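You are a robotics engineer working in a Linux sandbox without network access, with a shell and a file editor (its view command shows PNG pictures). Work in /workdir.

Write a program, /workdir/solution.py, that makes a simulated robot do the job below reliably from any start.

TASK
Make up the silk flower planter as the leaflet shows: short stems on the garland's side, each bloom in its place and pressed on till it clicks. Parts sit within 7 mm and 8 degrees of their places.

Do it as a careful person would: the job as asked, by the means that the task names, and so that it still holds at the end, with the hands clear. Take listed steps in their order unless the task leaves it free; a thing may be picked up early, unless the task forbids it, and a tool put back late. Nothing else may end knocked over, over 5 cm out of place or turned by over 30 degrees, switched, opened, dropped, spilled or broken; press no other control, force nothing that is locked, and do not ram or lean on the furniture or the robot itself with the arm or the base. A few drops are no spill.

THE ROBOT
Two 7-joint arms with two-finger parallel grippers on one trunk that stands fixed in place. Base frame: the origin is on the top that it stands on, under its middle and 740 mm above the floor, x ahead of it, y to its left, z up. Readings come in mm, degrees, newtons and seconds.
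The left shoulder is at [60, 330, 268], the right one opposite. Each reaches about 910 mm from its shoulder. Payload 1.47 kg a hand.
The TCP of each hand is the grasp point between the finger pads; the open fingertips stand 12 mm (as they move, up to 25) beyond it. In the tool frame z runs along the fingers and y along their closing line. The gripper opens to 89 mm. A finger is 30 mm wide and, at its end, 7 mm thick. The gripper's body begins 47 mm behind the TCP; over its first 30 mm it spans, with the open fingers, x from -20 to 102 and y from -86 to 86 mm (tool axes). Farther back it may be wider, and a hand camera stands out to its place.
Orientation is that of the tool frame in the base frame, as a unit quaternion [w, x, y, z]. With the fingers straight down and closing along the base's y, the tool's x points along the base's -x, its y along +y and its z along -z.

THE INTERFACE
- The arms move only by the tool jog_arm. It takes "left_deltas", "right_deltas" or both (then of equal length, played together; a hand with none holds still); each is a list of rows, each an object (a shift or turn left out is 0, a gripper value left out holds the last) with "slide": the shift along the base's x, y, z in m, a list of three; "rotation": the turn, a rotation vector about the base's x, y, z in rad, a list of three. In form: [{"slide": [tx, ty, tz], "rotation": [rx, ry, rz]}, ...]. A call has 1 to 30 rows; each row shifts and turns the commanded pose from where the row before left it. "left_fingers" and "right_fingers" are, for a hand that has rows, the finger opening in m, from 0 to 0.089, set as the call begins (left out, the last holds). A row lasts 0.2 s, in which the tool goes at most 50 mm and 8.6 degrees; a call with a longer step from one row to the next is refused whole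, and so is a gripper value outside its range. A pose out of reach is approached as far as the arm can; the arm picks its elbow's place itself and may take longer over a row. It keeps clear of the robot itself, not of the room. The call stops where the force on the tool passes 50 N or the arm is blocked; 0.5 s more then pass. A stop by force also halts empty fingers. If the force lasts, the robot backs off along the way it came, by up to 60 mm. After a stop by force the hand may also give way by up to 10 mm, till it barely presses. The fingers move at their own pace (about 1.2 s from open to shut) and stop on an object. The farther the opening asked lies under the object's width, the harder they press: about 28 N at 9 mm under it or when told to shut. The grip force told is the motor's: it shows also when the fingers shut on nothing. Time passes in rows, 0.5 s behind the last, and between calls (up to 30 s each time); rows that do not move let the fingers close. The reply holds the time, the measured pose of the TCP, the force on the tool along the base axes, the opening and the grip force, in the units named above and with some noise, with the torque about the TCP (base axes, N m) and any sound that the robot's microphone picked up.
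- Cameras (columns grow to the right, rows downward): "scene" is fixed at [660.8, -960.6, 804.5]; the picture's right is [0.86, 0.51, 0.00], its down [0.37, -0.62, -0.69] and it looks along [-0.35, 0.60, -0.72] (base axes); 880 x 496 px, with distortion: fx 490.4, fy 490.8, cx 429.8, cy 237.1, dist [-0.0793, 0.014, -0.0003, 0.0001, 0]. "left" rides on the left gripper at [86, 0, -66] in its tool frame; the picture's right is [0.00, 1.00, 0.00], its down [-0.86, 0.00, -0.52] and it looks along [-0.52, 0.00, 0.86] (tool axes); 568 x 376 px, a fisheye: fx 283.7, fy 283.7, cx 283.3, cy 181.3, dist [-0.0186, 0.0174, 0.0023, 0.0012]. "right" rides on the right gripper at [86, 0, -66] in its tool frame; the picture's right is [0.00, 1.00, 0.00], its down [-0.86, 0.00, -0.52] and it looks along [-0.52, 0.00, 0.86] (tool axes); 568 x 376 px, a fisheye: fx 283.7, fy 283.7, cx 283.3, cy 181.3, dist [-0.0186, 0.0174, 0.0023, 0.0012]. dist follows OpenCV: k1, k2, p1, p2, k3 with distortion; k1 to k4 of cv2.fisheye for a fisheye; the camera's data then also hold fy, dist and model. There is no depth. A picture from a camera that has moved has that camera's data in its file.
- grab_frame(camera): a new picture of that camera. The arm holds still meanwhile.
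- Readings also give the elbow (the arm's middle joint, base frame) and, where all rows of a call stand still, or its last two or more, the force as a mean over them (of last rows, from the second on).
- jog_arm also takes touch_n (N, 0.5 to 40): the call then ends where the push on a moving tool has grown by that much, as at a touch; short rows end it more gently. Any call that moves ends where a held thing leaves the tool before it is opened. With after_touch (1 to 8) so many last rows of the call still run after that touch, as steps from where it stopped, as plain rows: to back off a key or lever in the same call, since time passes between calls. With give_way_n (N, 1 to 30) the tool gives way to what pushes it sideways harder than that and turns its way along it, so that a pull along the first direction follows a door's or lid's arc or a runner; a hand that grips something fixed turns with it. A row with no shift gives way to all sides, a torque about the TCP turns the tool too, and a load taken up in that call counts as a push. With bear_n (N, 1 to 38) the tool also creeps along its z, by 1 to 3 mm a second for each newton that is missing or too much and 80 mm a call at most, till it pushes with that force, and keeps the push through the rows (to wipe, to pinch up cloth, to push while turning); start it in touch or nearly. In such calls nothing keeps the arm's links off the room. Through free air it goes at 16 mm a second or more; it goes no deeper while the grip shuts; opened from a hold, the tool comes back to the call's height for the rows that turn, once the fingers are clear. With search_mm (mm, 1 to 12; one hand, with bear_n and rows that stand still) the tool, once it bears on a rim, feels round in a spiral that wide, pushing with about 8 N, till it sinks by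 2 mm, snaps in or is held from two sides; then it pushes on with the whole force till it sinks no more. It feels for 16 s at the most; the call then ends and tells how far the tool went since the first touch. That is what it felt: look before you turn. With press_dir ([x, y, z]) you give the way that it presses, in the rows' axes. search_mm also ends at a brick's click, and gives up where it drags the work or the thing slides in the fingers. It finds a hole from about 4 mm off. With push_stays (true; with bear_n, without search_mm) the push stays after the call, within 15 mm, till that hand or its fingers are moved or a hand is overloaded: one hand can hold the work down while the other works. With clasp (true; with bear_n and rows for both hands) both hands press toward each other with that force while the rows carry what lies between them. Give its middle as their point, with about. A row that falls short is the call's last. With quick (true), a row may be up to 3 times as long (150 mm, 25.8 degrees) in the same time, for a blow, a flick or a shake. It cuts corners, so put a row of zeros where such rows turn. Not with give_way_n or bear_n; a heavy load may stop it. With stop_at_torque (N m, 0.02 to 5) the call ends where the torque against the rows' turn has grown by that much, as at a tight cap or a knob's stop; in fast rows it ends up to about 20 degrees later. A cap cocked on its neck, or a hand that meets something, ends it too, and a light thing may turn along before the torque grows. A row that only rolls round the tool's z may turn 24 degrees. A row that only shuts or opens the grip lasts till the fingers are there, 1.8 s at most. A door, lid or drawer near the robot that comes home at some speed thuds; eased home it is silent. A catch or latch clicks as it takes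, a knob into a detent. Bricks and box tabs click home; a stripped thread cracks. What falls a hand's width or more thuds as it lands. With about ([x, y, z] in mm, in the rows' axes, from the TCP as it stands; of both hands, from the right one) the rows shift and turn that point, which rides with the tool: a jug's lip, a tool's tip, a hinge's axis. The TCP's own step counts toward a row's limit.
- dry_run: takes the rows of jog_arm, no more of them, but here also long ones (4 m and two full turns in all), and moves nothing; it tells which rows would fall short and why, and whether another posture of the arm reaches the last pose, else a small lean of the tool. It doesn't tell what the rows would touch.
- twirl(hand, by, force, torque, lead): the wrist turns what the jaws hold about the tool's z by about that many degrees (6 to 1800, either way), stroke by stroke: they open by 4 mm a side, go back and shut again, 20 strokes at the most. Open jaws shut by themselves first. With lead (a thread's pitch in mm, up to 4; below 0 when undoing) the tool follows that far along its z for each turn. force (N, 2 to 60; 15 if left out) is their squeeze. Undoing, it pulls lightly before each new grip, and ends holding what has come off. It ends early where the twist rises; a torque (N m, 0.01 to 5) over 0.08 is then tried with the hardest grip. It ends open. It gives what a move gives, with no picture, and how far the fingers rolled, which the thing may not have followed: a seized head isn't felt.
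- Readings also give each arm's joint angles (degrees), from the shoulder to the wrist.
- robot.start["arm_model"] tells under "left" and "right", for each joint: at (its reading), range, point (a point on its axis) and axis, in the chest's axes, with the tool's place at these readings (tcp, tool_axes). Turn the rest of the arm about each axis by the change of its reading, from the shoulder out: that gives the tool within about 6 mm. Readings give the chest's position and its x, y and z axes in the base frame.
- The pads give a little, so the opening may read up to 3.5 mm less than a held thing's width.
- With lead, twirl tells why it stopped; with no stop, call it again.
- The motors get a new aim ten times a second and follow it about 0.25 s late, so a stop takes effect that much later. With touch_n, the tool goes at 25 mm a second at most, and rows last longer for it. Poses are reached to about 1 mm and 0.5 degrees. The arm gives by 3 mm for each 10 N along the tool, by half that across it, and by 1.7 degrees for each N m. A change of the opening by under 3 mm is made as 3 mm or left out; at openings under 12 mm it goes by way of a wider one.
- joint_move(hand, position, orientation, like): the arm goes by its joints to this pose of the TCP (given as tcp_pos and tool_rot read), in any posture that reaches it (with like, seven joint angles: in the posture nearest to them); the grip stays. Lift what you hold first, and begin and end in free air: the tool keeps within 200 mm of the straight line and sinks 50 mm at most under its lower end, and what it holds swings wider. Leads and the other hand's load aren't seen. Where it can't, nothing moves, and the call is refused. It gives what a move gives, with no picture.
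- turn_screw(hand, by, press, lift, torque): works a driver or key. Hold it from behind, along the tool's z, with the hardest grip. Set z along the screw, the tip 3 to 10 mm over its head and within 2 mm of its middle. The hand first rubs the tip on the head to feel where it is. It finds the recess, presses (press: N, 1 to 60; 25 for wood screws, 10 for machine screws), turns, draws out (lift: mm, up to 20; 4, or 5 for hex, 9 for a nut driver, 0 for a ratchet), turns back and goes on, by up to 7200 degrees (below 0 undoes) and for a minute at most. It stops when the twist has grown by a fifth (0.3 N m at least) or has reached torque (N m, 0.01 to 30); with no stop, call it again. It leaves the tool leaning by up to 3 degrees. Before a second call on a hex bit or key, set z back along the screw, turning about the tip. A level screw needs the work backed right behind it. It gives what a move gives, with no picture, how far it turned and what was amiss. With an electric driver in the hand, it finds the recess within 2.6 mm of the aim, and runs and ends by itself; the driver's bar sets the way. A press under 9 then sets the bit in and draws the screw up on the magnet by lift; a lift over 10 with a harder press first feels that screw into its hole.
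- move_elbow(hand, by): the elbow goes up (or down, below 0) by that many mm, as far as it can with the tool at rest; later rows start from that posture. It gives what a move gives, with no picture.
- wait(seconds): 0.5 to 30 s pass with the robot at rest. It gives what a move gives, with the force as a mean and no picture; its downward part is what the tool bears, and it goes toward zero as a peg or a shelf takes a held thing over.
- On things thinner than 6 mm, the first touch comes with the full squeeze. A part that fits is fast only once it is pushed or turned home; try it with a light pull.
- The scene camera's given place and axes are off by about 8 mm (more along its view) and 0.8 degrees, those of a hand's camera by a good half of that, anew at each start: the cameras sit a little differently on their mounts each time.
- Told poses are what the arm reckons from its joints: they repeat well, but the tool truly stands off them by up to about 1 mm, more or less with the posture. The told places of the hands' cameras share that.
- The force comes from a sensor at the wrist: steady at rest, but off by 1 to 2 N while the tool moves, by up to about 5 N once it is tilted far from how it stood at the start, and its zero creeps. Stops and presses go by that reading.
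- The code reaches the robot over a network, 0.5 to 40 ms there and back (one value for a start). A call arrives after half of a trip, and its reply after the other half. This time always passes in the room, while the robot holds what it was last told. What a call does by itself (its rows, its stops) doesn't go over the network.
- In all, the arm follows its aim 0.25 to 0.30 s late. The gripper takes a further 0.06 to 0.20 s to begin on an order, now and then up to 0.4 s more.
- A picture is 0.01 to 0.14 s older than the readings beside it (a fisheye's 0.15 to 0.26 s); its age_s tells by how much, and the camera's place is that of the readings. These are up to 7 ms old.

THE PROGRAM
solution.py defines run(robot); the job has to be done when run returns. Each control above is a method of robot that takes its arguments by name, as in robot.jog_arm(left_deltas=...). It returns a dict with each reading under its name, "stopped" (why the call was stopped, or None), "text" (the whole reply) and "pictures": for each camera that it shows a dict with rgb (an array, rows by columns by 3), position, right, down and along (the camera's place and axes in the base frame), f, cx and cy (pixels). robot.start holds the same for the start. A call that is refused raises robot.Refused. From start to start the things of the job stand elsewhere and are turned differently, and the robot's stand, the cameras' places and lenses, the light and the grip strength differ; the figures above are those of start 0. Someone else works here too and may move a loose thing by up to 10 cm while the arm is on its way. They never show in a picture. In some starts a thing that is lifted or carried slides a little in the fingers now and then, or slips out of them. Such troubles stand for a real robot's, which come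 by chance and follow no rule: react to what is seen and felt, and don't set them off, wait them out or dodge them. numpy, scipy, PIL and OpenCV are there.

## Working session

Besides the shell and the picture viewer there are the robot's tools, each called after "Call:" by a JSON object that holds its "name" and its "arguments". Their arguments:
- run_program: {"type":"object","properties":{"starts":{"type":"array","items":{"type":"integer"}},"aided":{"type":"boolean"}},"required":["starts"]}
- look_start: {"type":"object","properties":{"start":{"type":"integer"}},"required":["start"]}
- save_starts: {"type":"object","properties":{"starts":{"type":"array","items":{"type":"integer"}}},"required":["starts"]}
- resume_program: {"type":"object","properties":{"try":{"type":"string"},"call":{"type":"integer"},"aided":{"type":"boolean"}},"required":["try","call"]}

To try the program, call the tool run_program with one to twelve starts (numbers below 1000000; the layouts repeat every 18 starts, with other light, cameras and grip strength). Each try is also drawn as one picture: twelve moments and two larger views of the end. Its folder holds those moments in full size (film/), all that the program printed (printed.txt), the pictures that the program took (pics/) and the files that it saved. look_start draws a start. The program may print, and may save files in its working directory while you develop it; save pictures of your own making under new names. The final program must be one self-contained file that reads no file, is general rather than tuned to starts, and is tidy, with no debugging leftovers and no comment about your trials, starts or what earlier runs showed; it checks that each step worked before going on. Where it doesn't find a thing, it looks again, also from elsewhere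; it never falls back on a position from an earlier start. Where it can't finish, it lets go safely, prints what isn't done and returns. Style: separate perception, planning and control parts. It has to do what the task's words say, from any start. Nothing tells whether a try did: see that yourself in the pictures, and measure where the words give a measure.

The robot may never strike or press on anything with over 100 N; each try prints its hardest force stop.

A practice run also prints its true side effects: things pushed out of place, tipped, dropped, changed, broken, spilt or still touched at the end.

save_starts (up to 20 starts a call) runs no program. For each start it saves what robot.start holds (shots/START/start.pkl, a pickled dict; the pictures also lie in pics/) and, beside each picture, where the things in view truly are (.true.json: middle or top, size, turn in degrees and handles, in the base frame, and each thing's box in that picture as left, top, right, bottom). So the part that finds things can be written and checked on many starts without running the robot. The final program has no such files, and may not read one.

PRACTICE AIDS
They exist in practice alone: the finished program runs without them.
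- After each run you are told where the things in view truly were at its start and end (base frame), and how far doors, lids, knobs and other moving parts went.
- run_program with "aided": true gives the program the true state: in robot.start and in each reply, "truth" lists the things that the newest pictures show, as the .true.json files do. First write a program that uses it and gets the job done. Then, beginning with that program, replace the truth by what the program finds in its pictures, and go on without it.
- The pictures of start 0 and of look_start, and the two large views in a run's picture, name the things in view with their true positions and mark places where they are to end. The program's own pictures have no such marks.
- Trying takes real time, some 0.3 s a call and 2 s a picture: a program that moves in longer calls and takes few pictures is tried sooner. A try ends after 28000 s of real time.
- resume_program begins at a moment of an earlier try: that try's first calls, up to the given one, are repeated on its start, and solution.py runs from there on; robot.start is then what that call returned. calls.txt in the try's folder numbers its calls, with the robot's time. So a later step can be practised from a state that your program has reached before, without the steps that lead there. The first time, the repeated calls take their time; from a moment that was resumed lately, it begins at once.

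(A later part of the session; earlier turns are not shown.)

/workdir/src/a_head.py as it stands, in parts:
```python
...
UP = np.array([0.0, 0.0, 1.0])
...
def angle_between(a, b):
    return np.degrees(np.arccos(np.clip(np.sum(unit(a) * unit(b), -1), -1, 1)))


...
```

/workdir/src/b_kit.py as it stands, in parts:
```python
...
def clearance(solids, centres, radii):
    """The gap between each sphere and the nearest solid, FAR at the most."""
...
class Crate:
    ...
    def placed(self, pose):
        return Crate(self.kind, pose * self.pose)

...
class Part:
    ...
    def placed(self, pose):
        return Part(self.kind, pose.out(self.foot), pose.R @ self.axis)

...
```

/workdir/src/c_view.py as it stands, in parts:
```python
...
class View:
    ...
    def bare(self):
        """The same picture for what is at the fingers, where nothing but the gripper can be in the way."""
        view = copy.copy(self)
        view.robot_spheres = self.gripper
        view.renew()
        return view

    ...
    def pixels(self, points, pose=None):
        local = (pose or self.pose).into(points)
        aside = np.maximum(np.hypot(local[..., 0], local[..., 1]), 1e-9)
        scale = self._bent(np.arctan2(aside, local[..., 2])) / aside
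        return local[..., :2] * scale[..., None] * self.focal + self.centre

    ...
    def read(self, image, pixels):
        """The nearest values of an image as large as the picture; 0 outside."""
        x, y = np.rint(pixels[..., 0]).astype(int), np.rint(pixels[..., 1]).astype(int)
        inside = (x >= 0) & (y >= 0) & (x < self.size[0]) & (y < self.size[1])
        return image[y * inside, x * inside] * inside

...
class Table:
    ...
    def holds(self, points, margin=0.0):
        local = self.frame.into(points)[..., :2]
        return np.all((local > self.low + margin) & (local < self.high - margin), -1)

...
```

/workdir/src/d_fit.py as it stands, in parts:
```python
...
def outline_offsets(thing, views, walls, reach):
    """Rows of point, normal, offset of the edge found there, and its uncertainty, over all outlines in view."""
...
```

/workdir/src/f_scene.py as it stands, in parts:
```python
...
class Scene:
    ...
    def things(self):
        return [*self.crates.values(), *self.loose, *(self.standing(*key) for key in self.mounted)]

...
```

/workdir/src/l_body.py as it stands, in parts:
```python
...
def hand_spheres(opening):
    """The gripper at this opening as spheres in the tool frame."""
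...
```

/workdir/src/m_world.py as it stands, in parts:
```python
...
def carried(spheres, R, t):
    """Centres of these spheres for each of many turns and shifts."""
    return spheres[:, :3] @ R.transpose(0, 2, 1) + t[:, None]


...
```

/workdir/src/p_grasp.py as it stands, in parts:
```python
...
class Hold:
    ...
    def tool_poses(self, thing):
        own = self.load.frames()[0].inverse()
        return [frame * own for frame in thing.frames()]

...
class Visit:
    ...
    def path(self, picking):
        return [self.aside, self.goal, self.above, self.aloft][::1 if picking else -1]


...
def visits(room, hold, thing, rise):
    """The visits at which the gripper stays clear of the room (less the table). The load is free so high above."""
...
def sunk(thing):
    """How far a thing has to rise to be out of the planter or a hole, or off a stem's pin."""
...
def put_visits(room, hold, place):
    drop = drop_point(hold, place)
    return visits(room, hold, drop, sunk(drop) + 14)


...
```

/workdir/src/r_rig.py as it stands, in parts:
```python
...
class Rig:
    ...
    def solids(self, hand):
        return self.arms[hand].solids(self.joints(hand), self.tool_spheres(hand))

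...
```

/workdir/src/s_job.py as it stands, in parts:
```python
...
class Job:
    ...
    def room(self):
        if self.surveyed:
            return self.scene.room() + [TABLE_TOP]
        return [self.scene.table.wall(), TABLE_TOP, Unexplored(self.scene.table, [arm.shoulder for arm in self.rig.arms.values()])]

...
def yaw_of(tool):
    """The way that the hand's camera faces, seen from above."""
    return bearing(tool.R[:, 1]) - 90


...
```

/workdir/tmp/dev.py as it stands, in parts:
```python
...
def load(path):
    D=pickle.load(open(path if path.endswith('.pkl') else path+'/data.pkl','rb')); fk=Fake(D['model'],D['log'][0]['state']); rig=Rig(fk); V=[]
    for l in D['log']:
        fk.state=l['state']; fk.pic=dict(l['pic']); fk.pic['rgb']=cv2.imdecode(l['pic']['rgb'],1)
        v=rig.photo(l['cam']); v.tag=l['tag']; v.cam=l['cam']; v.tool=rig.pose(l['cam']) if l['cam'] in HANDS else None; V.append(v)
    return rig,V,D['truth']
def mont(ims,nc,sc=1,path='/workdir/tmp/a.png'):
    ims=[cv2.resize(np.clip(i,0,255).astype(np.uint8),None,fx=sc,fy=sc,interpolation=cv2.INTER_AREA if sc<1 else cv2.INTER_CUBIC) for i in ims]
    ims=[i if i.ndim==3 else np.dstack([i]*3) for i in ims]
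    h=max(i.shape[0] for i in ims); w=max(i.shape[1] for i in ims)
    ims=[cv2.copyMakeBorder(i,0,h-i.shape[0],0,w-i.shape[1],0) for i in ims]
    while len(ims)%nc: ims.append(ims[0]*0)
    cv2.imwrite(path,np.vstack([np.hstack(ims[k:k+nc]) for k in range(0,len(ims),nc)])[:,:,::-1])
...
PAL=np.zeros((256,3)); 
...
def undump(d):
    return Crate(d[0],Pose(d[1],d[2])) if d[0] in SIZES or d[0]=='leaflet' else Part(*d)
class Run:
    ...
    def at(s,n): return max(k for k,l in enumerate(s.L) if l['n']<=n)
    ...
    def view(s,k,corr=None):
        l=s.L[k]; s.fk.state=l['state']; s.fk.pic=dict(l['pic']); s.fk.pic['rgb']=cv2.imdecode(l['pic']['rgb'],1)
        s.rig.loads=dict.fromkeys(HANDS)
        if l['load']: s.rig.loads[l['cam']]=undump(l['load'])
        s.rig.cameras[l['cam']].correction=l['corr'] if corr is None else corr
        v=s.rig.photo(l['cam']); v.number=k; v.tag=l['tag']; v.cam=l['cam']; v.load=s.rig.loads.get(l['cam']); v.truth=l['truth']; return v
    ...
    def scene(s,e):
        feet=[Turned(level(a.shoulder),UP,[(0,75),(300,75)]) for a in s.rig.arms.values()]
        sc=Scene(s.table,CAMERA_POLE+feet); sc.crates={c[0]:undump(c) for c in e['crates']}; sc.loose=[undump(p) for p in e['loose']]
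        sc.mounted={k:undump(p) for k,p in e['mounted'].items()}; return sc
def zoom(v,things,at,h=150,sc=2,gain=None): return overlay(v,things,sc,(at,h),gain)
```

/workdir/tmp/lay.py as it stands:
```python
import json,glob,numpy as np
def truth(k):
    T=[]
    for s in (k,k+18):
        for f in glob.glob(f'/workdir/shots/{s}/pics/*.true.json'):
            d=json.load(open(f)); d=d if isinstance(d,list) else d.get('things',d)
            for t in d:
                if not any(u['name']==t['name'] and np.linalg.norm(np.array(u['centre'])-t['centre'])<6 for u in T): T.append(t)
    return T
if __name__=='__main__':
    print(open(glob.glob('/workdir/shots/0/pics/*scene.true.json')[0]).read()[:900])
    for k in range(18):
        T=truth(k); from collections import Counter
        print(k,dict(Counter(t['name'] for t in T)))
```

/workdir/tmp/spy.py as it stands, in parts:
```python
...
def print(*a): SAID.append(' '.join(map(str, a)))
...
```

```bash
cd /workdir && cat tmp/p1.py; cat tmp/ed.py; cat tmp/tr.sh; python3 - <<'EOF'
import sys; sys.path.insert(0,'/workdir/tmp')
from lay import *
for k in range(18):
    T=truth(k); print(k,' '.join(f"{t['name'].split()[0][:2]}{t['name'].split()[1][:2]}({t['centre'][0]:.0f},{t['centre'][1]:.0f},{t['centre'][2]:.0f}|{t['tilt']})" for t in sorted(T,key=lambda t:t['name'])))
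EOF
```

```text
exec(open('/workdir/tmp/dev.py').read()); exec(open('/workdir/tmp/lay.py').read().split("if __name")[0])
SG=int(os.environ.get('SG',1))
IMS=[]
def things(T):
    out={}; parts=[]
    for t in T:
        c=np.array(t['centre'],float); n=t['name']
        if 'leaflet' in n: out['leaflet']=Crate('leaflet',upright(level(c),t['yaw'])*Pose((0,-96,0)))
        elif n.endswith(' stem'):
            p=tpart(t)
            if t['tilt']>45:
                amb=t['tilt'] in ((86,69,91,93) if p.kind=='long' else (83,69,91)); y=t['yaw']+amb*(145 if t['tilt']==69 else SG*88); tl=np.radians(t['tilt']-0.5)
                p.axis=heading(y)*np.sin(tl)+UP*np.cos(tl); p.foot=c+UP*(1.5 if amb else 4)-p.axis*p.length/2
            p.t=t; parts.append(p)
        elif n=='silk bloom': p=tpart(t); p.kind='red'; p.t=t; parts.append(p)
        else: k=n.split()[-1]; out[k]=Crate(k,upright(level(c),t['yaw']))
    return out,parts
for k in map(int,sys.argv[1:] or range(18)):
    T=truth(k); st=pickle.load(open(f'/workdir/shots/{k}/start.pkl','rb')); rig=Rig(type('R',(),{'start':st}))
    cr,parts=things(T); sg=np.sign(cr['planter'].pose.p[1]); table=Table(upright((0,0,0),-45*sg-90),np.array([-900,-100.]),np.array([900,583.]))
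    near='left' if sg>0 else 'right'
    P=cr['planter'].pose; H=Crate('holder',P*Pose((0,0,8))); done=[]
    def tr(thing,place,label):
        fixed=[s for x in list(cr.values())+parts+done if x is not thing for s in x.solids()]+furniture(table,30)[1:]
        res=[]
        for h in (near,other(near)):
            o=rig.arms[other(h)]; sp=Space(rig.arms[h],hand_spheres(40),fixed+furniture(table,30)[:1],CAMERA_POLE+o.solids(rig.joints(other(h)),hand_spheres(40))[:1])
            t=time.time(); pl=plan_transfer(sp,rig.joints(h),fixed,thing,place)
            res.append(f"{h[0]}:"+(f"{pl.cost:.0f}(h{pl.hold.cost:.0f} k{pl.pick.cost:.0f} p{pl.put.cost:.0f})" if pl else 'NONE')+f" {time.time()-t:.1f}s")
            if pl and pl.cost<130: break
            if not pl and thing.kind in STEM_LENGTH:
                ok=[]
                for fam in holds(thing.kind,False):
                    for hd in fam:
                        a=visits(fixed,hd,thing,sunk(thing)+14); v=best_visit(sp,rig.joints(h),a,True)
                        if v: ok.append(round(hd.cost+v.cost)); break
                res.append(('stage',sorted(ok)[:3]))
        if len(res)>1 or '-v' in os.environ.get('V',''): print('   ',label,thing.middle.round(),getattr(thing,'t',{}).get('tilt'),res)
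    print(k,near,'planter',P.p[:2],round(bearing(P.R[:,0])),flush=True)
    if os.environ.get('D'):
        im=np.full((700,700,3),255,np.uint8); f=lambda P:np.rint(np.stack([350-sg*(P[...,1]-sg*250)*0.75*sg,620-P[...,0]*0.75],-1)).astype(np.int32)
        for x in list(cr.values())+parts:
            for so in x.solids()[:(1 if x.kind=='leaflet' else 9)]: cv2.polylines(im,[cv2.convexHull(f(so.corners()))],True,{'holder':(0,150,0),'red':(255,0,0),'planter':(0,0,255)}.get(x.kind,(0,0,0)))
        cv2.circle(im,tuple(f(P.out([0,-38,0]))),5,(0,0,255),-1)
        for a,r in (((60,330,0),55),((60,-330,0),55),((-12,0,0),52)): cv2.circle(im,tuple(f(np.array(a))),int(r*.75),(90,90,90),2)
        cv2.putText(im,str(k),(10,30),0,1,(0,0,0),2); IMS.append(im); mont(IMS,3,0.9,'/workdir/tmp/'+os.environ['D']+'.png')
    tr(cr['holder'],H,'holder'); cr['holder']=H
    order=lambda idx: sorted(idx,key=lambda i:-norm(level(H.pose.out(HOLES[i])-rig.arms[near].shoulder)))
    for kind,idx in (('long',(1,3,5)),('short',(0,2,4))):
        for i,p in zip(order(idx),sorted([p for p in parts if p.kind==kind],key=lambda p:-p.middle[2])):
            pl=Part(kind,H.pose.out(HOLES[i])-45*UP,UP); tr(p,pl,kind+str(i)); parts.remove(p); done.append(pl)
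    for kind,idx in (('long',(1,3,5)),('short',(0,2,4))):
        for i in order(idx):
            p=parts[0]; pl=Part('red',H.pose.out(HOLES[i])+(STEM_LENGTH[kind]-55)*UP,UP); tr(p,pl,'bloom'+str(i)); parts.remove(p); done.append(pl)
class Ed:
    def __init__(s,name):
        import glob; s.p=glob.glob('/workdir/src/'+name+'*.py')[0] if '/' not in name else '/workdir/'+name; s.s=open(s.p).read()
    def rep(s,a,b):
        assert s.s.count(a)==1,(s.s.count(a),a); s.s=s.s.replace(a,b); s.save(); return s
    def between(s,a,b,new):
        assert s.s.count(a)==1,(s.s.count(a),a); i=s.s.index(a); j=s.s.index(b,i+1) if b else len(s.s); s.s=s.s[:i]+new+s.s[j:]; s.save(); return s
    def save(s): open(s.p,'w').write(s.s)
#!/bin/bash
# troubles with context
for d in runs/$1_start*; do echo "== $d"; grep -B${2:-2} "TROUBLE\|Traceback\|Error" $d/log.txt | grep -v "^--\|stock" | cut -c1-${3:-210}; done
0 gapl(323,-425,26|0) lost(217,60,11|83) lost(61,-202,11|83) lost(311,-34,11|83) plle(550,-11,133|0) shst(164,-197,12|78) shst(182,-128,66|0) shst(269,-274,12|78) sibl(551,-592,20|0) sibl(494,-547,20|0) sibl(702,-412,20|0) sibl(631,-378,20|0) sibl(531,-377,30|0) sibl(663,-575,20|0) stbl(202,-103,18|0) stho(441,-217,31|0)
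1 blbo(545,-449,12|0) gapl(322,-246,26|0) lost(311,-36,11|83) lost(138,-214,11|83) lost(296,173,14|86) plle(549,12,133|0) shst(396,-51,12|78) shst(147,-93,66|0) shst(231,16,12|78) sibl(332,-389,20|0) sibl(621,-345,20|0) sibl(627,-542,20|0) sibl(497,-399,30|0) sibl(290,-327,20|0) sibl(441,-503,20|0) stbl(166,-67,18|0) stho(411,-211,31|0)
2 gapl(325,-326,26|0) lost(183,-39,94|0) lost(287,-103,8|86) lost(199,-258,11|83) plle(612,-86,133|0) shst(297,9,12|78) shst(105,-199,12|78) shst(119,38,12|78) sibl(757,-438,20|0) sibl(492,-349,20|0) sibl(549,-590,20|0) sibl(631,-369,20|0) sibl(375,-433,20|0) sibl(601,-470,30|0) stbl(202,-103,18|0) stho(426,-141,31|0)
3 blbo(166,67,12|0) gapl(352,277,26|0) lost(734,297,8|86) lost(381,486,11|83) lost(259,384,11|83) plle(598,35,133|0) shst(723,430,12|78) shst(577,343,12|78) shst(447,540,12|78) sibl(169,182,20|0) sibl(272,-26,20|0) sibl(301,65,20|0) sibl(42,109,20|0) sibl(462,115,20|0) sibl(183,-90,20|0) stbl(534,435,18|0) stho(417,191,31|0)
4 gapl(351,265,26|0) lost(711,435,11|83) lost(339,489,11|83) lost(784,345,8|86) plle(543,13,133|0) shst(205,343,12|78) shst(606,312,12|78) shst(487,526,12|78) sibl(169,12,30|0) sibl(175,181,20|0) sibl(238,-38,20|0) sibl(90,-46,20|0) sibl(297,24,20|0) sibl(102,141,20|0) stbl(534,435,18|0) stho(422,156,31|0)
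5 blbo(157,96,12|0) gapl(339,269,26|0) lost(630,420,11|83) lost(262,378,11|83) lost(510,365,94|0) plle(638,58,133|0) shst(365,587,12|78) shst(620,348,12|78) shst(411,448,12|78) sibl(194,-70,20|0) sibl(242,68,20|0) sibl(378,104,20|0) sibl(183,359,20|0) sibl(81,-43,20|0) sibl(82,137,17|51) stbl(534,435,18|0) stho(496,221,31|0)
6 gapl(380,-290,26|0) lost(384,-37,11|83) lost(570,-189,8|86) lost(334,68,11|83) plle(666,-73,133|0) shst(92,-223,12|78) shst(206,-352,12|78) shst(335,-422,12|78) sibl(724,-484,20|0) sibl(561,-383,30|0) sibl(652,-577,20|0) sibl(447,-512,20|0) sibl(499,-564,20|0) sibl(567,-627,20|0) stbl(202,-103,18|0) stho(445,-233,31|0)
7 gapl(339,269,26|0) lost(466,232,11|83) lost(404,197,11|83) lost(472,569,11|83) plle(634,45,133|0) shst(393,519,12|78) shst(676,281,12|78) shst(293,370,12|78) sibl(80,158,20|0) sibl(211,128,30|0) sibl(45,86,20|0) sibl(164,223,20|0) sibl(247,287,20|0) sibl(148,-79,20|0) stbl(534,435,18|0) stho(381,45,31|0)
8 blbo(580,-476,12|0) gapl(368,-297,26|0) lost(195,83,11|83) lost(248,-349,8|86) lost(518,-173,11|83) plle(573,0,133|0) shst(289,4,12|78) shst(360,-75,12|78) shst(106,-223,12|78) sibl(549,-602,20|0) sibl(491,-437,30|0) sibl(623,-530,30|0) sibl(327,-402,17|51) sibl(652,-392,20|0) sibl(619,-288,20|0) stbl(202,-103,18|0) stho(448,-250,31|0)
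9 gapl(278,-348,26|0) lost(133,89,11|83) lost(298,39,8|86) lost(342,20,11|91) plle(622,-35,133|0) shst(115,-69,66|0) shst(141,-208,12|78) shst(205,-154,66|0) sibl(636,-368,20|0) sibl(393,-444,20|0) sibl(513,-463,30|0) sibl(509,-594,20|0) sibl(697,-493,20|0) sibl(670,-584,20|0) stbl(179,-86,18|0) stho(475,-244,31|0)
10 gapl(339,269,26|0) lost(597,453,94|0) lost(539,329,8|86) lost(441,108,11|83) plle(643,68,133|0) shst(316,448,12|78) shst(705,389,9|83) shst(481,593,12|78) sibl(184,59,30|0) sibl(330,35,20|0) sibl(88,163,20|0) sibl(262,334,20|0) sibl(239,-16,20|0) sibl(97,1,30|0) stbl(534,435,18|0) stho(417,191,31|0)
11 blbo(569,-470,12|0) gapl(393,-293,26|0) lost(187,34,11|83) lost(234,-313,11|83) lost(253,-43,11|83) plle(605,-36,133|0) shst(91,-205,12|78) shst(384,-32,12|78) shst(226,-172,66|0) sibl(579,-624,20|0) sibl(580,-380,20|0) sibl(390,-465,20|0) sibl(292,-403,20|0) sibl(677,-412,20|0) sibl(648,-544,20|0) stbl(202,-103,18|0) stho(451,-214,31|0)
12 gapl(343,252,26|0) lost(597,453,94|0) lost(617,337,8|86) lost(649,329,13|93) plle(673,108,133|0) shst(419,555,12|78) shst(681,527,12|78) shst(344,410,12|78) sibl(342,18,20|0) sibl(209,245,20|0) sibl(292,61,20|0) sibl(249,-40,20|0) sibl(78,124,20|0) sibl(121,201,20|0) stbl(534,435,18|0) stho(425,188,31|0)
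13 blbo(569,-470,12|0) gapl(368,-297,26|0) lost(144,-135,39|69) lost(336,0,8|86) lost(159,-268,8|86) plle(688,-118,133|0) shst(255,36,9|83) shst(245,-299,12|78) shst(84,-201,12|78) sibl(496,-508,20|0) sibl(670,-426,20|0) sibl(501,-406,30|0) sibl(343,-416,20|0) sibl(558,-602,20|0) sibl(581,-315,20|0) stbl(202,-103,18|0) stho(434,-226,31|0)
14 blbo(569,-470,12|0) gapl(389,-307,26|0) lost(18,-135,8|86) lost(204,36,11|83) lost(525,-227,11|83) plle(544,36,133|0) shst(119,-159,9|83) shst(197,-390,9|83) shst(250,-441,9|83) sibl(605,-636,20|0) sibl(554,-313,20|0) sibl(677,-414,20|0) sibl(696,-499,20|0) sibl(414,-465,20|0) sibl(513,-468,30|0) stbl(202,-103,18|0) stho(384,-104,31|0)
15 gapl(331,255,26|0) lost(601,279,11|83) lost(646,372,8|86) lost(305,464,11|83) plle(580,36,133|0) shst(539,306,12|78) shst(678,452,9|83) shst(472,556,12|78) sibl(273,69,20|0) sibl(260,-24,20|0) sibl(100,-70,20|0) sibl(33,88,20|0) sibl(400,69,20|0) sibl(174,246,20|0) stbl(534,435,18|0) stho(417,191,31|0)
16 gapl(339,269,26|0) lost(438,553,14|86) lost(553,409,94|0) lost(635,329,11|83) plle(618,27,133|0) shst(278,334,12|78) shst(373,547,9|83) shst(529,172,12|78) sibl(216,126,30|0) sibl(167,226,20|0) sibl(297,38,20|0) sibl(114,148,20|0) sibl(187,-61,20|0) sibl(79,81,20|15) stbl(534,435,18|0) stho(397,185,31|0)
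17 gapl(336,252,26|0) lost(585,322,11|83) lost(411,575,11|83) lost(483,147,11|83) plle(572,36,133|0) shst(335,515,12|78) shst(628,417,12|78) shst(215,295,12|78) sibl(129,176,20|0) sibl(125,77,30|0) sibl(235,20,17|55) sibl(311,1,20|0) sibl(385,52,20|0) sibl(184,-65,20|0) stbl(534,435,18|0) stho(417,191,31|0)
```

```bash
cd /workdir && cat > tmp/q.py <<'EOF'
exec(open('/workdir/tmp/dev.py').read())
R_=Run('018_start3'); e=[e for e in R_.E if e['what']=='plan']
print([(x['n'],x['kind']) for x in e])
e=[x for x in e if x['kind']=='yellow'][1]; sc=R_.scene(e); place=undump(e['place'])
print(place, [(p.kind,p.middle) for p in sc.things()])
thing=[p for p in sc.loose if p.kind=='yellow'][0]; room=sc.room([thing])
for fam in holds('yellow',True):
    for h in fam:
        a=visits(room,h,thing,sunk(thing)+14); b=put_visits(room,h,place)
        print(round(h.cost),h.opening,len(a),a and round(min(v.cost for v in a)),len(b),b and round(min(v.cost for v in b)))
EOF
python3 tmp/q.py; grep -n "PLAN\|TROUBLE" runs/018_start3/log.txt | cut -c1-170 | tail -14
```

```text
[(54, 'holder'), (113, 'long'), (156, 'long'), (196, 'long'), (220, 'long'), (258, 'short'), (302, 'short'), (344, 'short'), (383, 'red'), (423, 'white'), (501, 'white'), (541, 'red'), (581, 'yellow'), (626, 'purple'), (674, 'yellow'), (713, 'yellow'), (750, 'yellow')]
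Part(kind='yellow', foot=array([297.77, 241.38, 138.5 ]), axis=array([0., 0., 1.])) [('holder', array([353.82, 275.37,  39.  ])), ('leaflet', array([579.78,  54.79, 132.31])), ('planter', array([353.06, 276.51,  26.  ])), ('block', array([534.58, 434.16,  18.  ])), ('board', array([166.47,  66.81,   5.  ])), ('yellow', array([461.93, 114.84,  27.28])), ('long', array([409.24, 305.49, 113.96])), ('long', array([348.3 , 249.84, 114.48])), ('long', array([288.45, 191.36, 114.39])), ('short', array([417.39, 360.48,  87.36])), ('short', array([357.38, 302.33,  87.51])), ('short', array([298.02, 240.78,  86.5 ])), ('red', array([407.1 , 304.07, 220.42])), ('white', array([348.07, 249.91, 220.98])), ('red', array([288.17, 191.6 , 220.89])), ('yellow', array([417.23, 360.08, 166.36])), ('purple', array([356.92, 302.62, 166.51]))]
0 62 31 0 0 []
12 62 30 0 0 []
14 53 31 0 0 []
26 53 30 0 0 []
7 62 28 0 0 []
19 62 24 0 0 []
20 53 28 0 0 []
32 53 25 0 0 []
8 62 33 0 0 []
20 62 33 0 0 []
22 53 33 0 0 []
34 53 33 0 0 []
14 62 20 0 0 []
26 62 17 0 0 []
28 53 21 0 0 []
40 53 18 0 0 []
18 62 35 0 0 []
30 62 35 0 0 []
32 53 35 0 0 []
44 53 35 0 0 []
62:[258  425s c 45] PLAN left short [446.4 538.5  15.6] -> [415.3 361.9  86.9] mount True cost 0+29+38 open 26
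74:[302  495s c 49] PLAN left short [723.4 430.2  15.2] -> [355.2 303.9  87.2] mount True cost 10+17+51 open 26
86:[344  554s c 53] PLAN left short [579.  343.   16.2] -> [294.8 245.2  87.6] mount True cost 10+19+49 open 26
98:[383  609s c 56] PLAN left red [183.8 -91.1  26.4] -> [406.1 305.9 221.7] mount True cost 0+13+7 open 62
118:[423  664s c 58] PLAN left white [ 43.  108.1  26.7] -> [347.4 251.5 221.9] mount True cost 0+10+7 open 62
125:[450  702s c 60] TROUBLE the white bloom is not seen in the hand ['advance', 'press_bloom', 'bring', 'check_load']
129:[501  773s c 72] PLAN left white [508.6 235.   27.4] -> [349.6 248.  219.9] mount True cost 0+8+5 open 62
149:[541  834s c 75] PLAN left red [272.2 -26.2  27.1] -> [290.3 190.8 221. ] mount True cost 0+6+5 open 62
169:[581  885s c 77] PLAN left yellow [169.  181.3  27.9] -> [418.5 359.5 166.2] mount True cost 0+6+10 open 62
191:[626  941s c 81] PLAN left purple [301.8  64.5  27. ] -> [356.1 299.8 166.3] mount True cost 19+8+49 open 62
213:[674 1006s c136] TROUBLE no way is found to bring the yellow bloom to its place ['run', 'run', 'advance', 'next_move']
215:[713 1085s c200] TROUBLE no way is found to bring the yellow bloom to its place ['run', 'run', 'advance', 'next_move']
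217:[750 1158s c260] TROUBLE no way is found to bring the yellow bloom to its place ['run', 'run', 'advance', 'next_move']
219:[751 1189s c260] TROUBLE the left arm finds no free way ['run', 'run', 'finish', 'park', 'travel']
```

```bash
cd /workdir && cat >> tmp/q.py <<'EOF'
room=sc.room([thing])
own=[(t,k,s) for t in sc.things() if t is not thing for k,s in enumerate(t.solids())]
for fam in holds('yellow',True):
    for h in fam:
        sp=hand_spheres(h.opening); G=h.tool_poses(place)
        C=carried(sp,np.array([g.R for g in G]),np.array([g.p for g in G]))
        gaps=np.array([clearance([s],C,sp[:,3]).min(1) for _,_,s in own])
        k=gaps.min(0).argmax(); o=np.argsort(gaps[:,k])[:3]
        print(round(angle_between(h.load.axis,-UP)),h.opening,round(yaw_of(G[k])),[(own[i][0].kind,own[i][1],round(gaps[i,k],1)) for i in o])
EOF
python3 tmp/q.py | tail -20
```

```text
30 62 -45 [('long', 1, np.float64(-3.1)), ('long', 1, np.float64(-3.0)), ('long', 0, np.float64(12.9))]
30 62 -45 [('long', 1, np.float64(0.6)), ('long', 1, np.float64(0.6)), ('long', 0, np.float64(18.2))]
30 53 -45 [('long', 1, np.float64(-3.3)), ('long', 1, np.float64(-2.5)), ('long', 0, np.float64(14.0))]
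30 53 -45 [('long', 1, np.float64(-0.2)), ('long', 1, np.float64(0.6)), ('long', 0, np.float64(18.8))]
37 62 -45 [('long', 1, np.float64(-2.0)), ('long', 1, np.float64(-1.9)), ('long', 0, np.float64(12.8))]
37 62 -45 [('long', 1, np.float64(1.4)), ('long', 1, np.float64(1.5)), ('long', 0, np.float64(18.2))]
37 53 -45 [('long', 1, np.float64(-3.2)), ('long', 1, np.float64(-2.6)), ('long', 0, np.float64(13.8))]
37 53 -45 [('long', 1, np.float64(0.1)), ('long', 1, np.float64(0.6)), ('long', 0, np.float64(18.7))]
22 62 -45 [('long', 1, np.float64(-4.2)), ('long', 1, np.float64(-3.6)), ('long', 0, np.float64(13.2))]
22 62 -45 [('long', 1, np.float64(-0.5)), ('long', 1, np.float64(0.2)), ('long', 0, np.float64(18.2))]
22 53 -45 [('long', 1, np.float64(-3.2)), ('long', 1, np.float64(-2.6)), ('long', 0, np.float64(14.5))]
22 53 -45 [('long', 1, np.float64(0.1)), ('long', 1, np.float64(0.9)), ('long', 0, np.float64(19.1))]
44 62 -45 [('long', 1, np.float64(-0.9)), ('long', 1, np.float64(-0.8)), ('long', 0, np.float64(13.0))]
44 62 -45 [('long', 1, np.float64(1.8)), ('long', 1, np.float64(2.4)), ('long', 0, np.float64(18.4))]
44 53 -45 [('long', 1, np.float64(-2.0)), ('long', 1, np.float64(-1.9)), ('long', 0, np.float64(13.8))]
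44 53 -45 [('long', 1, np.float64(1.2)), ('long', 1, np.float64(1.3)), ('long', 0, np.float64(18.7))]
12 62 -45 [('long', 1, np.float64(-4.1)), ('long', 1, np.float64(-3.2)), ('red', 0, np.float64(6.6))]
12 62 -45 [('long', 1, np.float64(-0.5)), ('long', 1, np.float64(0.5)), ('red', 0, np.float64(11.9))]
12 53 -45 [('long', 1, np.float64(-2.1)), ('long', 1, np.float64(-1.4)), ('red', 0, np.float64(6.6))]
12 53 -45 [('long', 1, np.float64(0.6)), ('long', 1, np.float64(1.4)), ('red', 0, np.float64(12.2))]
```

```bash
cd /workdir && grep -v "stock\|REFUSED" runs/018_start9/log.txt | tail -22 | cut -c1-220; echo; grep -B7 -A3 "can't be brought" runs/018_start1/log.txt | cut -c1-220;  grep  "load \|picked\|not seen" runs/018_start[13]/log.txt | grep -A3 "white" | cut -c1-220
```

```text
[238  367s c 36] PLAN right long [345.8  22.2  12.4] -> [ 270.2 -320.6  115.3] mount True cost 17+31+10 open 26
[245  380s c 36] restudy long moved [0.1 0.1 0.8] err mid [ 3.9  2.3 -0.8] foot [ -16.5 -123.1    0.2] tip [ 24.4 127.8  -1.8] lean 90.6/90
[250  390s c 38]    jog 9 [346.1  22.1  33.8] F [ 0.7 -0.1  0.1] w 26.0 0.1  
[251  391s c 38]    jog 1 [346.8  22.9  36.1] F [ 0.5 -0.6  4.5] w 6.0 26.1  
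[254  397s c 38] picked right long [345.9  22.3  13.2] -> [ 270.2 -320.6  115.3] mount True cost 17+26+9 open 26 w 6.0
[263  408s c 38] load dfoot [-0.6 -1.9  0.2] dang 0.8 | err mid [0.1 3.7 1. ] foot [ 57.7 -44.    0.2] tip [-57.6  51.3   1.9] lean 39.1/40
[263  408s c 38] holder err [-0.2 -0.6  0.2] yaw -0.13 tilt 0.0/0
[268  416s c 38] load dfoot [ 0.5  0.1 -0.4] dang 0.6 | err mid [3.1 3.6 0.3] foot [2.7 1.4 0.3] tip [3.5 5.7 0.3] lean 0.6/1
[269  417s c 38]    jog 1 [ 293.2 -324.3  163.3] F [ 0.2  0.1 -0.1] w 6.0 26.8  
[270  419s c 38]    jog 9 [ 293.5 -324.2  151.3] F [ 0.1  0.  -0.5] w 6.0 26.5  
[271  422s c 38]    jog 8 [ 292.7 -324.3  114.8] F [ 0.2  0.1 -0.3] w 6.0 26.9  
[279  432s c 39] stem stands 3 err mid [ 1.9  2.7 -0.5] foot [ 1.7  2.2 -0.5] tip [ 2.1  3.2 -0.5] lean 0.3/0
[279  432s c 40] PLAN right long [300.1  42.1   8.5] -> [ 237.4 -398.2  114.8] mount True cost 25+13+10 open 26
[286  442s c 41] restudy long moved [0.9 1.8 1.4] err mid [ 2.9  2.9 -1.1] foot [  35.1 -116.8   -0.3] tip [-29.2 122.7  -1.9] lean 86.5/86
[291  452s c 42]    jog 9 [303.   43.1  30.1] F [0.3 0.  0.2] w 26.0 0.0  
[292  453s c 42]    jog 1 [303.   43.1  30.1] F [0.4 0.1 0.4] w 6.0 27.3  
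[294  458s c 42]    jog 4 [302.7  43.2 129.9] F [ 0.2 -0.3  0. ] w 0.0 7.5  ['heard: thud']
[294  458s c 42] TROUBLE the long stem did not come along ['run', 'run', 'advance', 'pick']
[297  460s c 42] dev 43 [ 54.   4.   0.  89.  -4.  92. 144.] [67.4, 11.3, 7.5, 125.5, -47.0, 64.9, 132.7]
[297  460s c 42]    joint_move stopped (right hand): the held thing left the tool; the commanded pose is now the measured one []
[297  460s c 42] TROUBLE the right arm was stopped on its way: stopped (right hand): the held thing left the tool; the commanded pose is now the measured one ['survey', 'rise', 'travel', '<genexpr>', '_swing']
[299  464s c 42] end; pictures 66

[275  429s c 57] PLAN right long [130.4 175.9   7.3] -> [ 348.2 -249.6  114.5] mount True cost 34+26+34 open 26
[283  452s c 58] restudy long moved [ 0.6 -0.6  2.4] err mid [-2.   3.3 -1.4] foot [117.1 -30.7  -0.8] tip [-121.2   37.3   -1.9] lean 86.3/86
[288  466s c 62]    jog 9 [138.1 179.2  30.1] F [0.8 0.9 0.4] w 26.4 0.1  
[289  467s c 62]    jog 1 [138.1 179.2  30.2] F [0.7 0.9 0.2] w 6.0 24.2  
[291  472s c 62] picked right long [131.  175.3   9.6] -> [ 348.2 -249.6  114.5] mount True cost 47+10+13 open 26 w 6.0
[299  482s c 62] load dfoot [ 1.7  0.1 -3.7] dang 2.9 | err mid [-2.6 -2.6 -1.6] foot [-11.4  97.1   2.4] tip [   6.2 -102.2   -5.6] lean 61.9/59
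[299  482s c 62] holder err [-0.5  0.   0.1] yaw 0.44 tilt 0.0/0
[299  482s c 62] TROUBLE the long stem can't be brought to its place as it is held ['run', 'run', 'advance', 'plant_stem', 'bring']
[305  493s c 63] load dfoot [-1.   0.3  0.8] dang 0.8 | err mid [ 1.4  4.3 -1. ] foot [  24.4 -111.5    3.1] tip [-21.6 120.1  -5.1] lean 81.7/79
[306  496s c 63]    jog 8 [ 524.6 -222.1   37.1] F [0.8 0.3 0.5] w 6.0 24.7 stopped in row 8 (right hand): the force on the tool changed by as muc 
[347  552s c 70] stock 10 views; unseen [] | holder[322,-246,39] leaflet[528,-6,132] planter[322,-246,26] block[166,-65,18] board[545,-449,5] long[296,174,8] short[231,16,15] long[516,-216,9] short[396,-50,16] short[143,
runs/018_start1/log.txt:[602  923s c 98] picked right white [ 498.1 -398.7   37.3] -> [ 350.7 -250.1  221.6] mount True cost 0+7+5 open 62 w 44.0
runs/018_start1/log.txt:[609  930s c 98] load dfoot [ 0.  -0.  -0.2] dang 0.2 | err mid [0.4 1.6 0.3] foot [ 3.5 -2.7  0.3] tip [-2.7  5.8  0.2] lean 8.5/8
runs/018_start1/log.txt:[613  936s c 98] TROUBLE the white bloom is not seen in the hand ['advance', 'press_bloom', 'bring', 'check_load']
runs/018_start1/log.txt:[618  945s c 99] load dfoot [-0.3  0.2 -0.3] dang 0.4 | err mid [0.3 1.  1. ] foot [0.4 0.4 1. ] tip [0.3 1.5 1. ] lean 0.6/1
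runs/018_start3/log.txt:[ 78  121s c 14] picked left holder [417.2 190.3  30.8] -> [352.3 277.   39. ] mount True cost 0+2+14 open 76 w 56.0
runs/018_start3/log.txt:[ 84  127s c 14] load d [ 0.5 -0.  -0.7] 0.1 | err [-0.2  0.4  0.4] yaw 0.04 tilt 11.0/11
--
runs/018_start3/log.txt:[438  688s c 59] picked left white [ 42.8 108.3  26.9] -> [347.4 251.5 221.9] mount True cost 0+8+7 open 62 w 42.8
runs/018_start3/log.txt:[446  696s c 60] load dfoot [-0.3 -0.  -0.5] dang 0.1 | err mid [0.2 0.7 0.5] foot [ 1.  -4.2  0.5] tip [-0.7  5.6  0.4] lean 8.8/8
runs/018_start3/log.txt:[450  702s c 60] TROUBLE the white bloom is not seen in the hand ['advance', 'press_bloom', 'bring', 'check_load']
runs/018_start3/log.txt:[456  712s c 60] load dfoot [ 0.2  0.5 -0.7] dang 1.1 | err mid [1.2 0.9 0.7] foot [1.3 0.1 0.7] tip [1.  1.6 0.7] lean 1.1/1
runs/018_start3/log.txt:[516  806s c 73] picked left white [508.  235.3  27. ] -> [349.6 248.  219.9] mount True cost 0+3+6 open 62 w 44.0
runs/018_start3/log.txt:[524  813s c 73] load dfoot [ 0.2 -0.1 -0.2] dang 0.1 | err mid [-0.2 -0.4 -0.2] foot [ 0.4 -6.1 -0.2] tip [-0.8  5.3 -0.2] lean 9.0/9
runs/018_start3/log.txt:[528  819s c 74] load dfoot [ 0.  -0.  -0.3] dang 0.3 | err mid [ 0.3 -0.6  0.4] foot [ 0.3 -0.5  0.4] tip [ 0.3 -0.6  0.4] lean 0.2/0
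runs/018_start3/log.txt:[558  859s c 76] picked left red [271.6 -26.4  27.2] -> [290.3 190.8 221. ] mount True cost 0+3+5 open 62 w 44.0
```

```bash
cd /workdir && cat > tmp/q.py <<'EOF'
exec(open('/workdir/tmp/dev.py').read())
ims=[]
for r,ns in (('018_start1',(609,613)),('018_start3',(450,528))):
    R_=Run(r)
    for n in ns:
        v=R_.view(R_.at(n)); b=v.bare(); ld=v.load.placed(v.tool)
        rows=outline_offsets(ld,[b],(),3); print(r,n,len(rows),np.isfinite(rows[:,6]).sum())
        ims+= [zoom(v,[ld],ld.middle,150)]
        c=((v.pixels(ld.middle)+.5)).astype(int); im=cv2.copyMakeBorder(PAL[b.classes],75,75,75,75,0)[c[1]:c[1]+150,c[0]:c[0]+150]
        ims+=[cv2.resize(im,None,fx=2,fy=2,interpolation=0)]
mont(ims,4)
EOF
python3 tmp/q.py
```

```text
018_start1 609 40 13
018_start1 613 37 11
018_start3 450 40 12
018_start3 528 38 20
```

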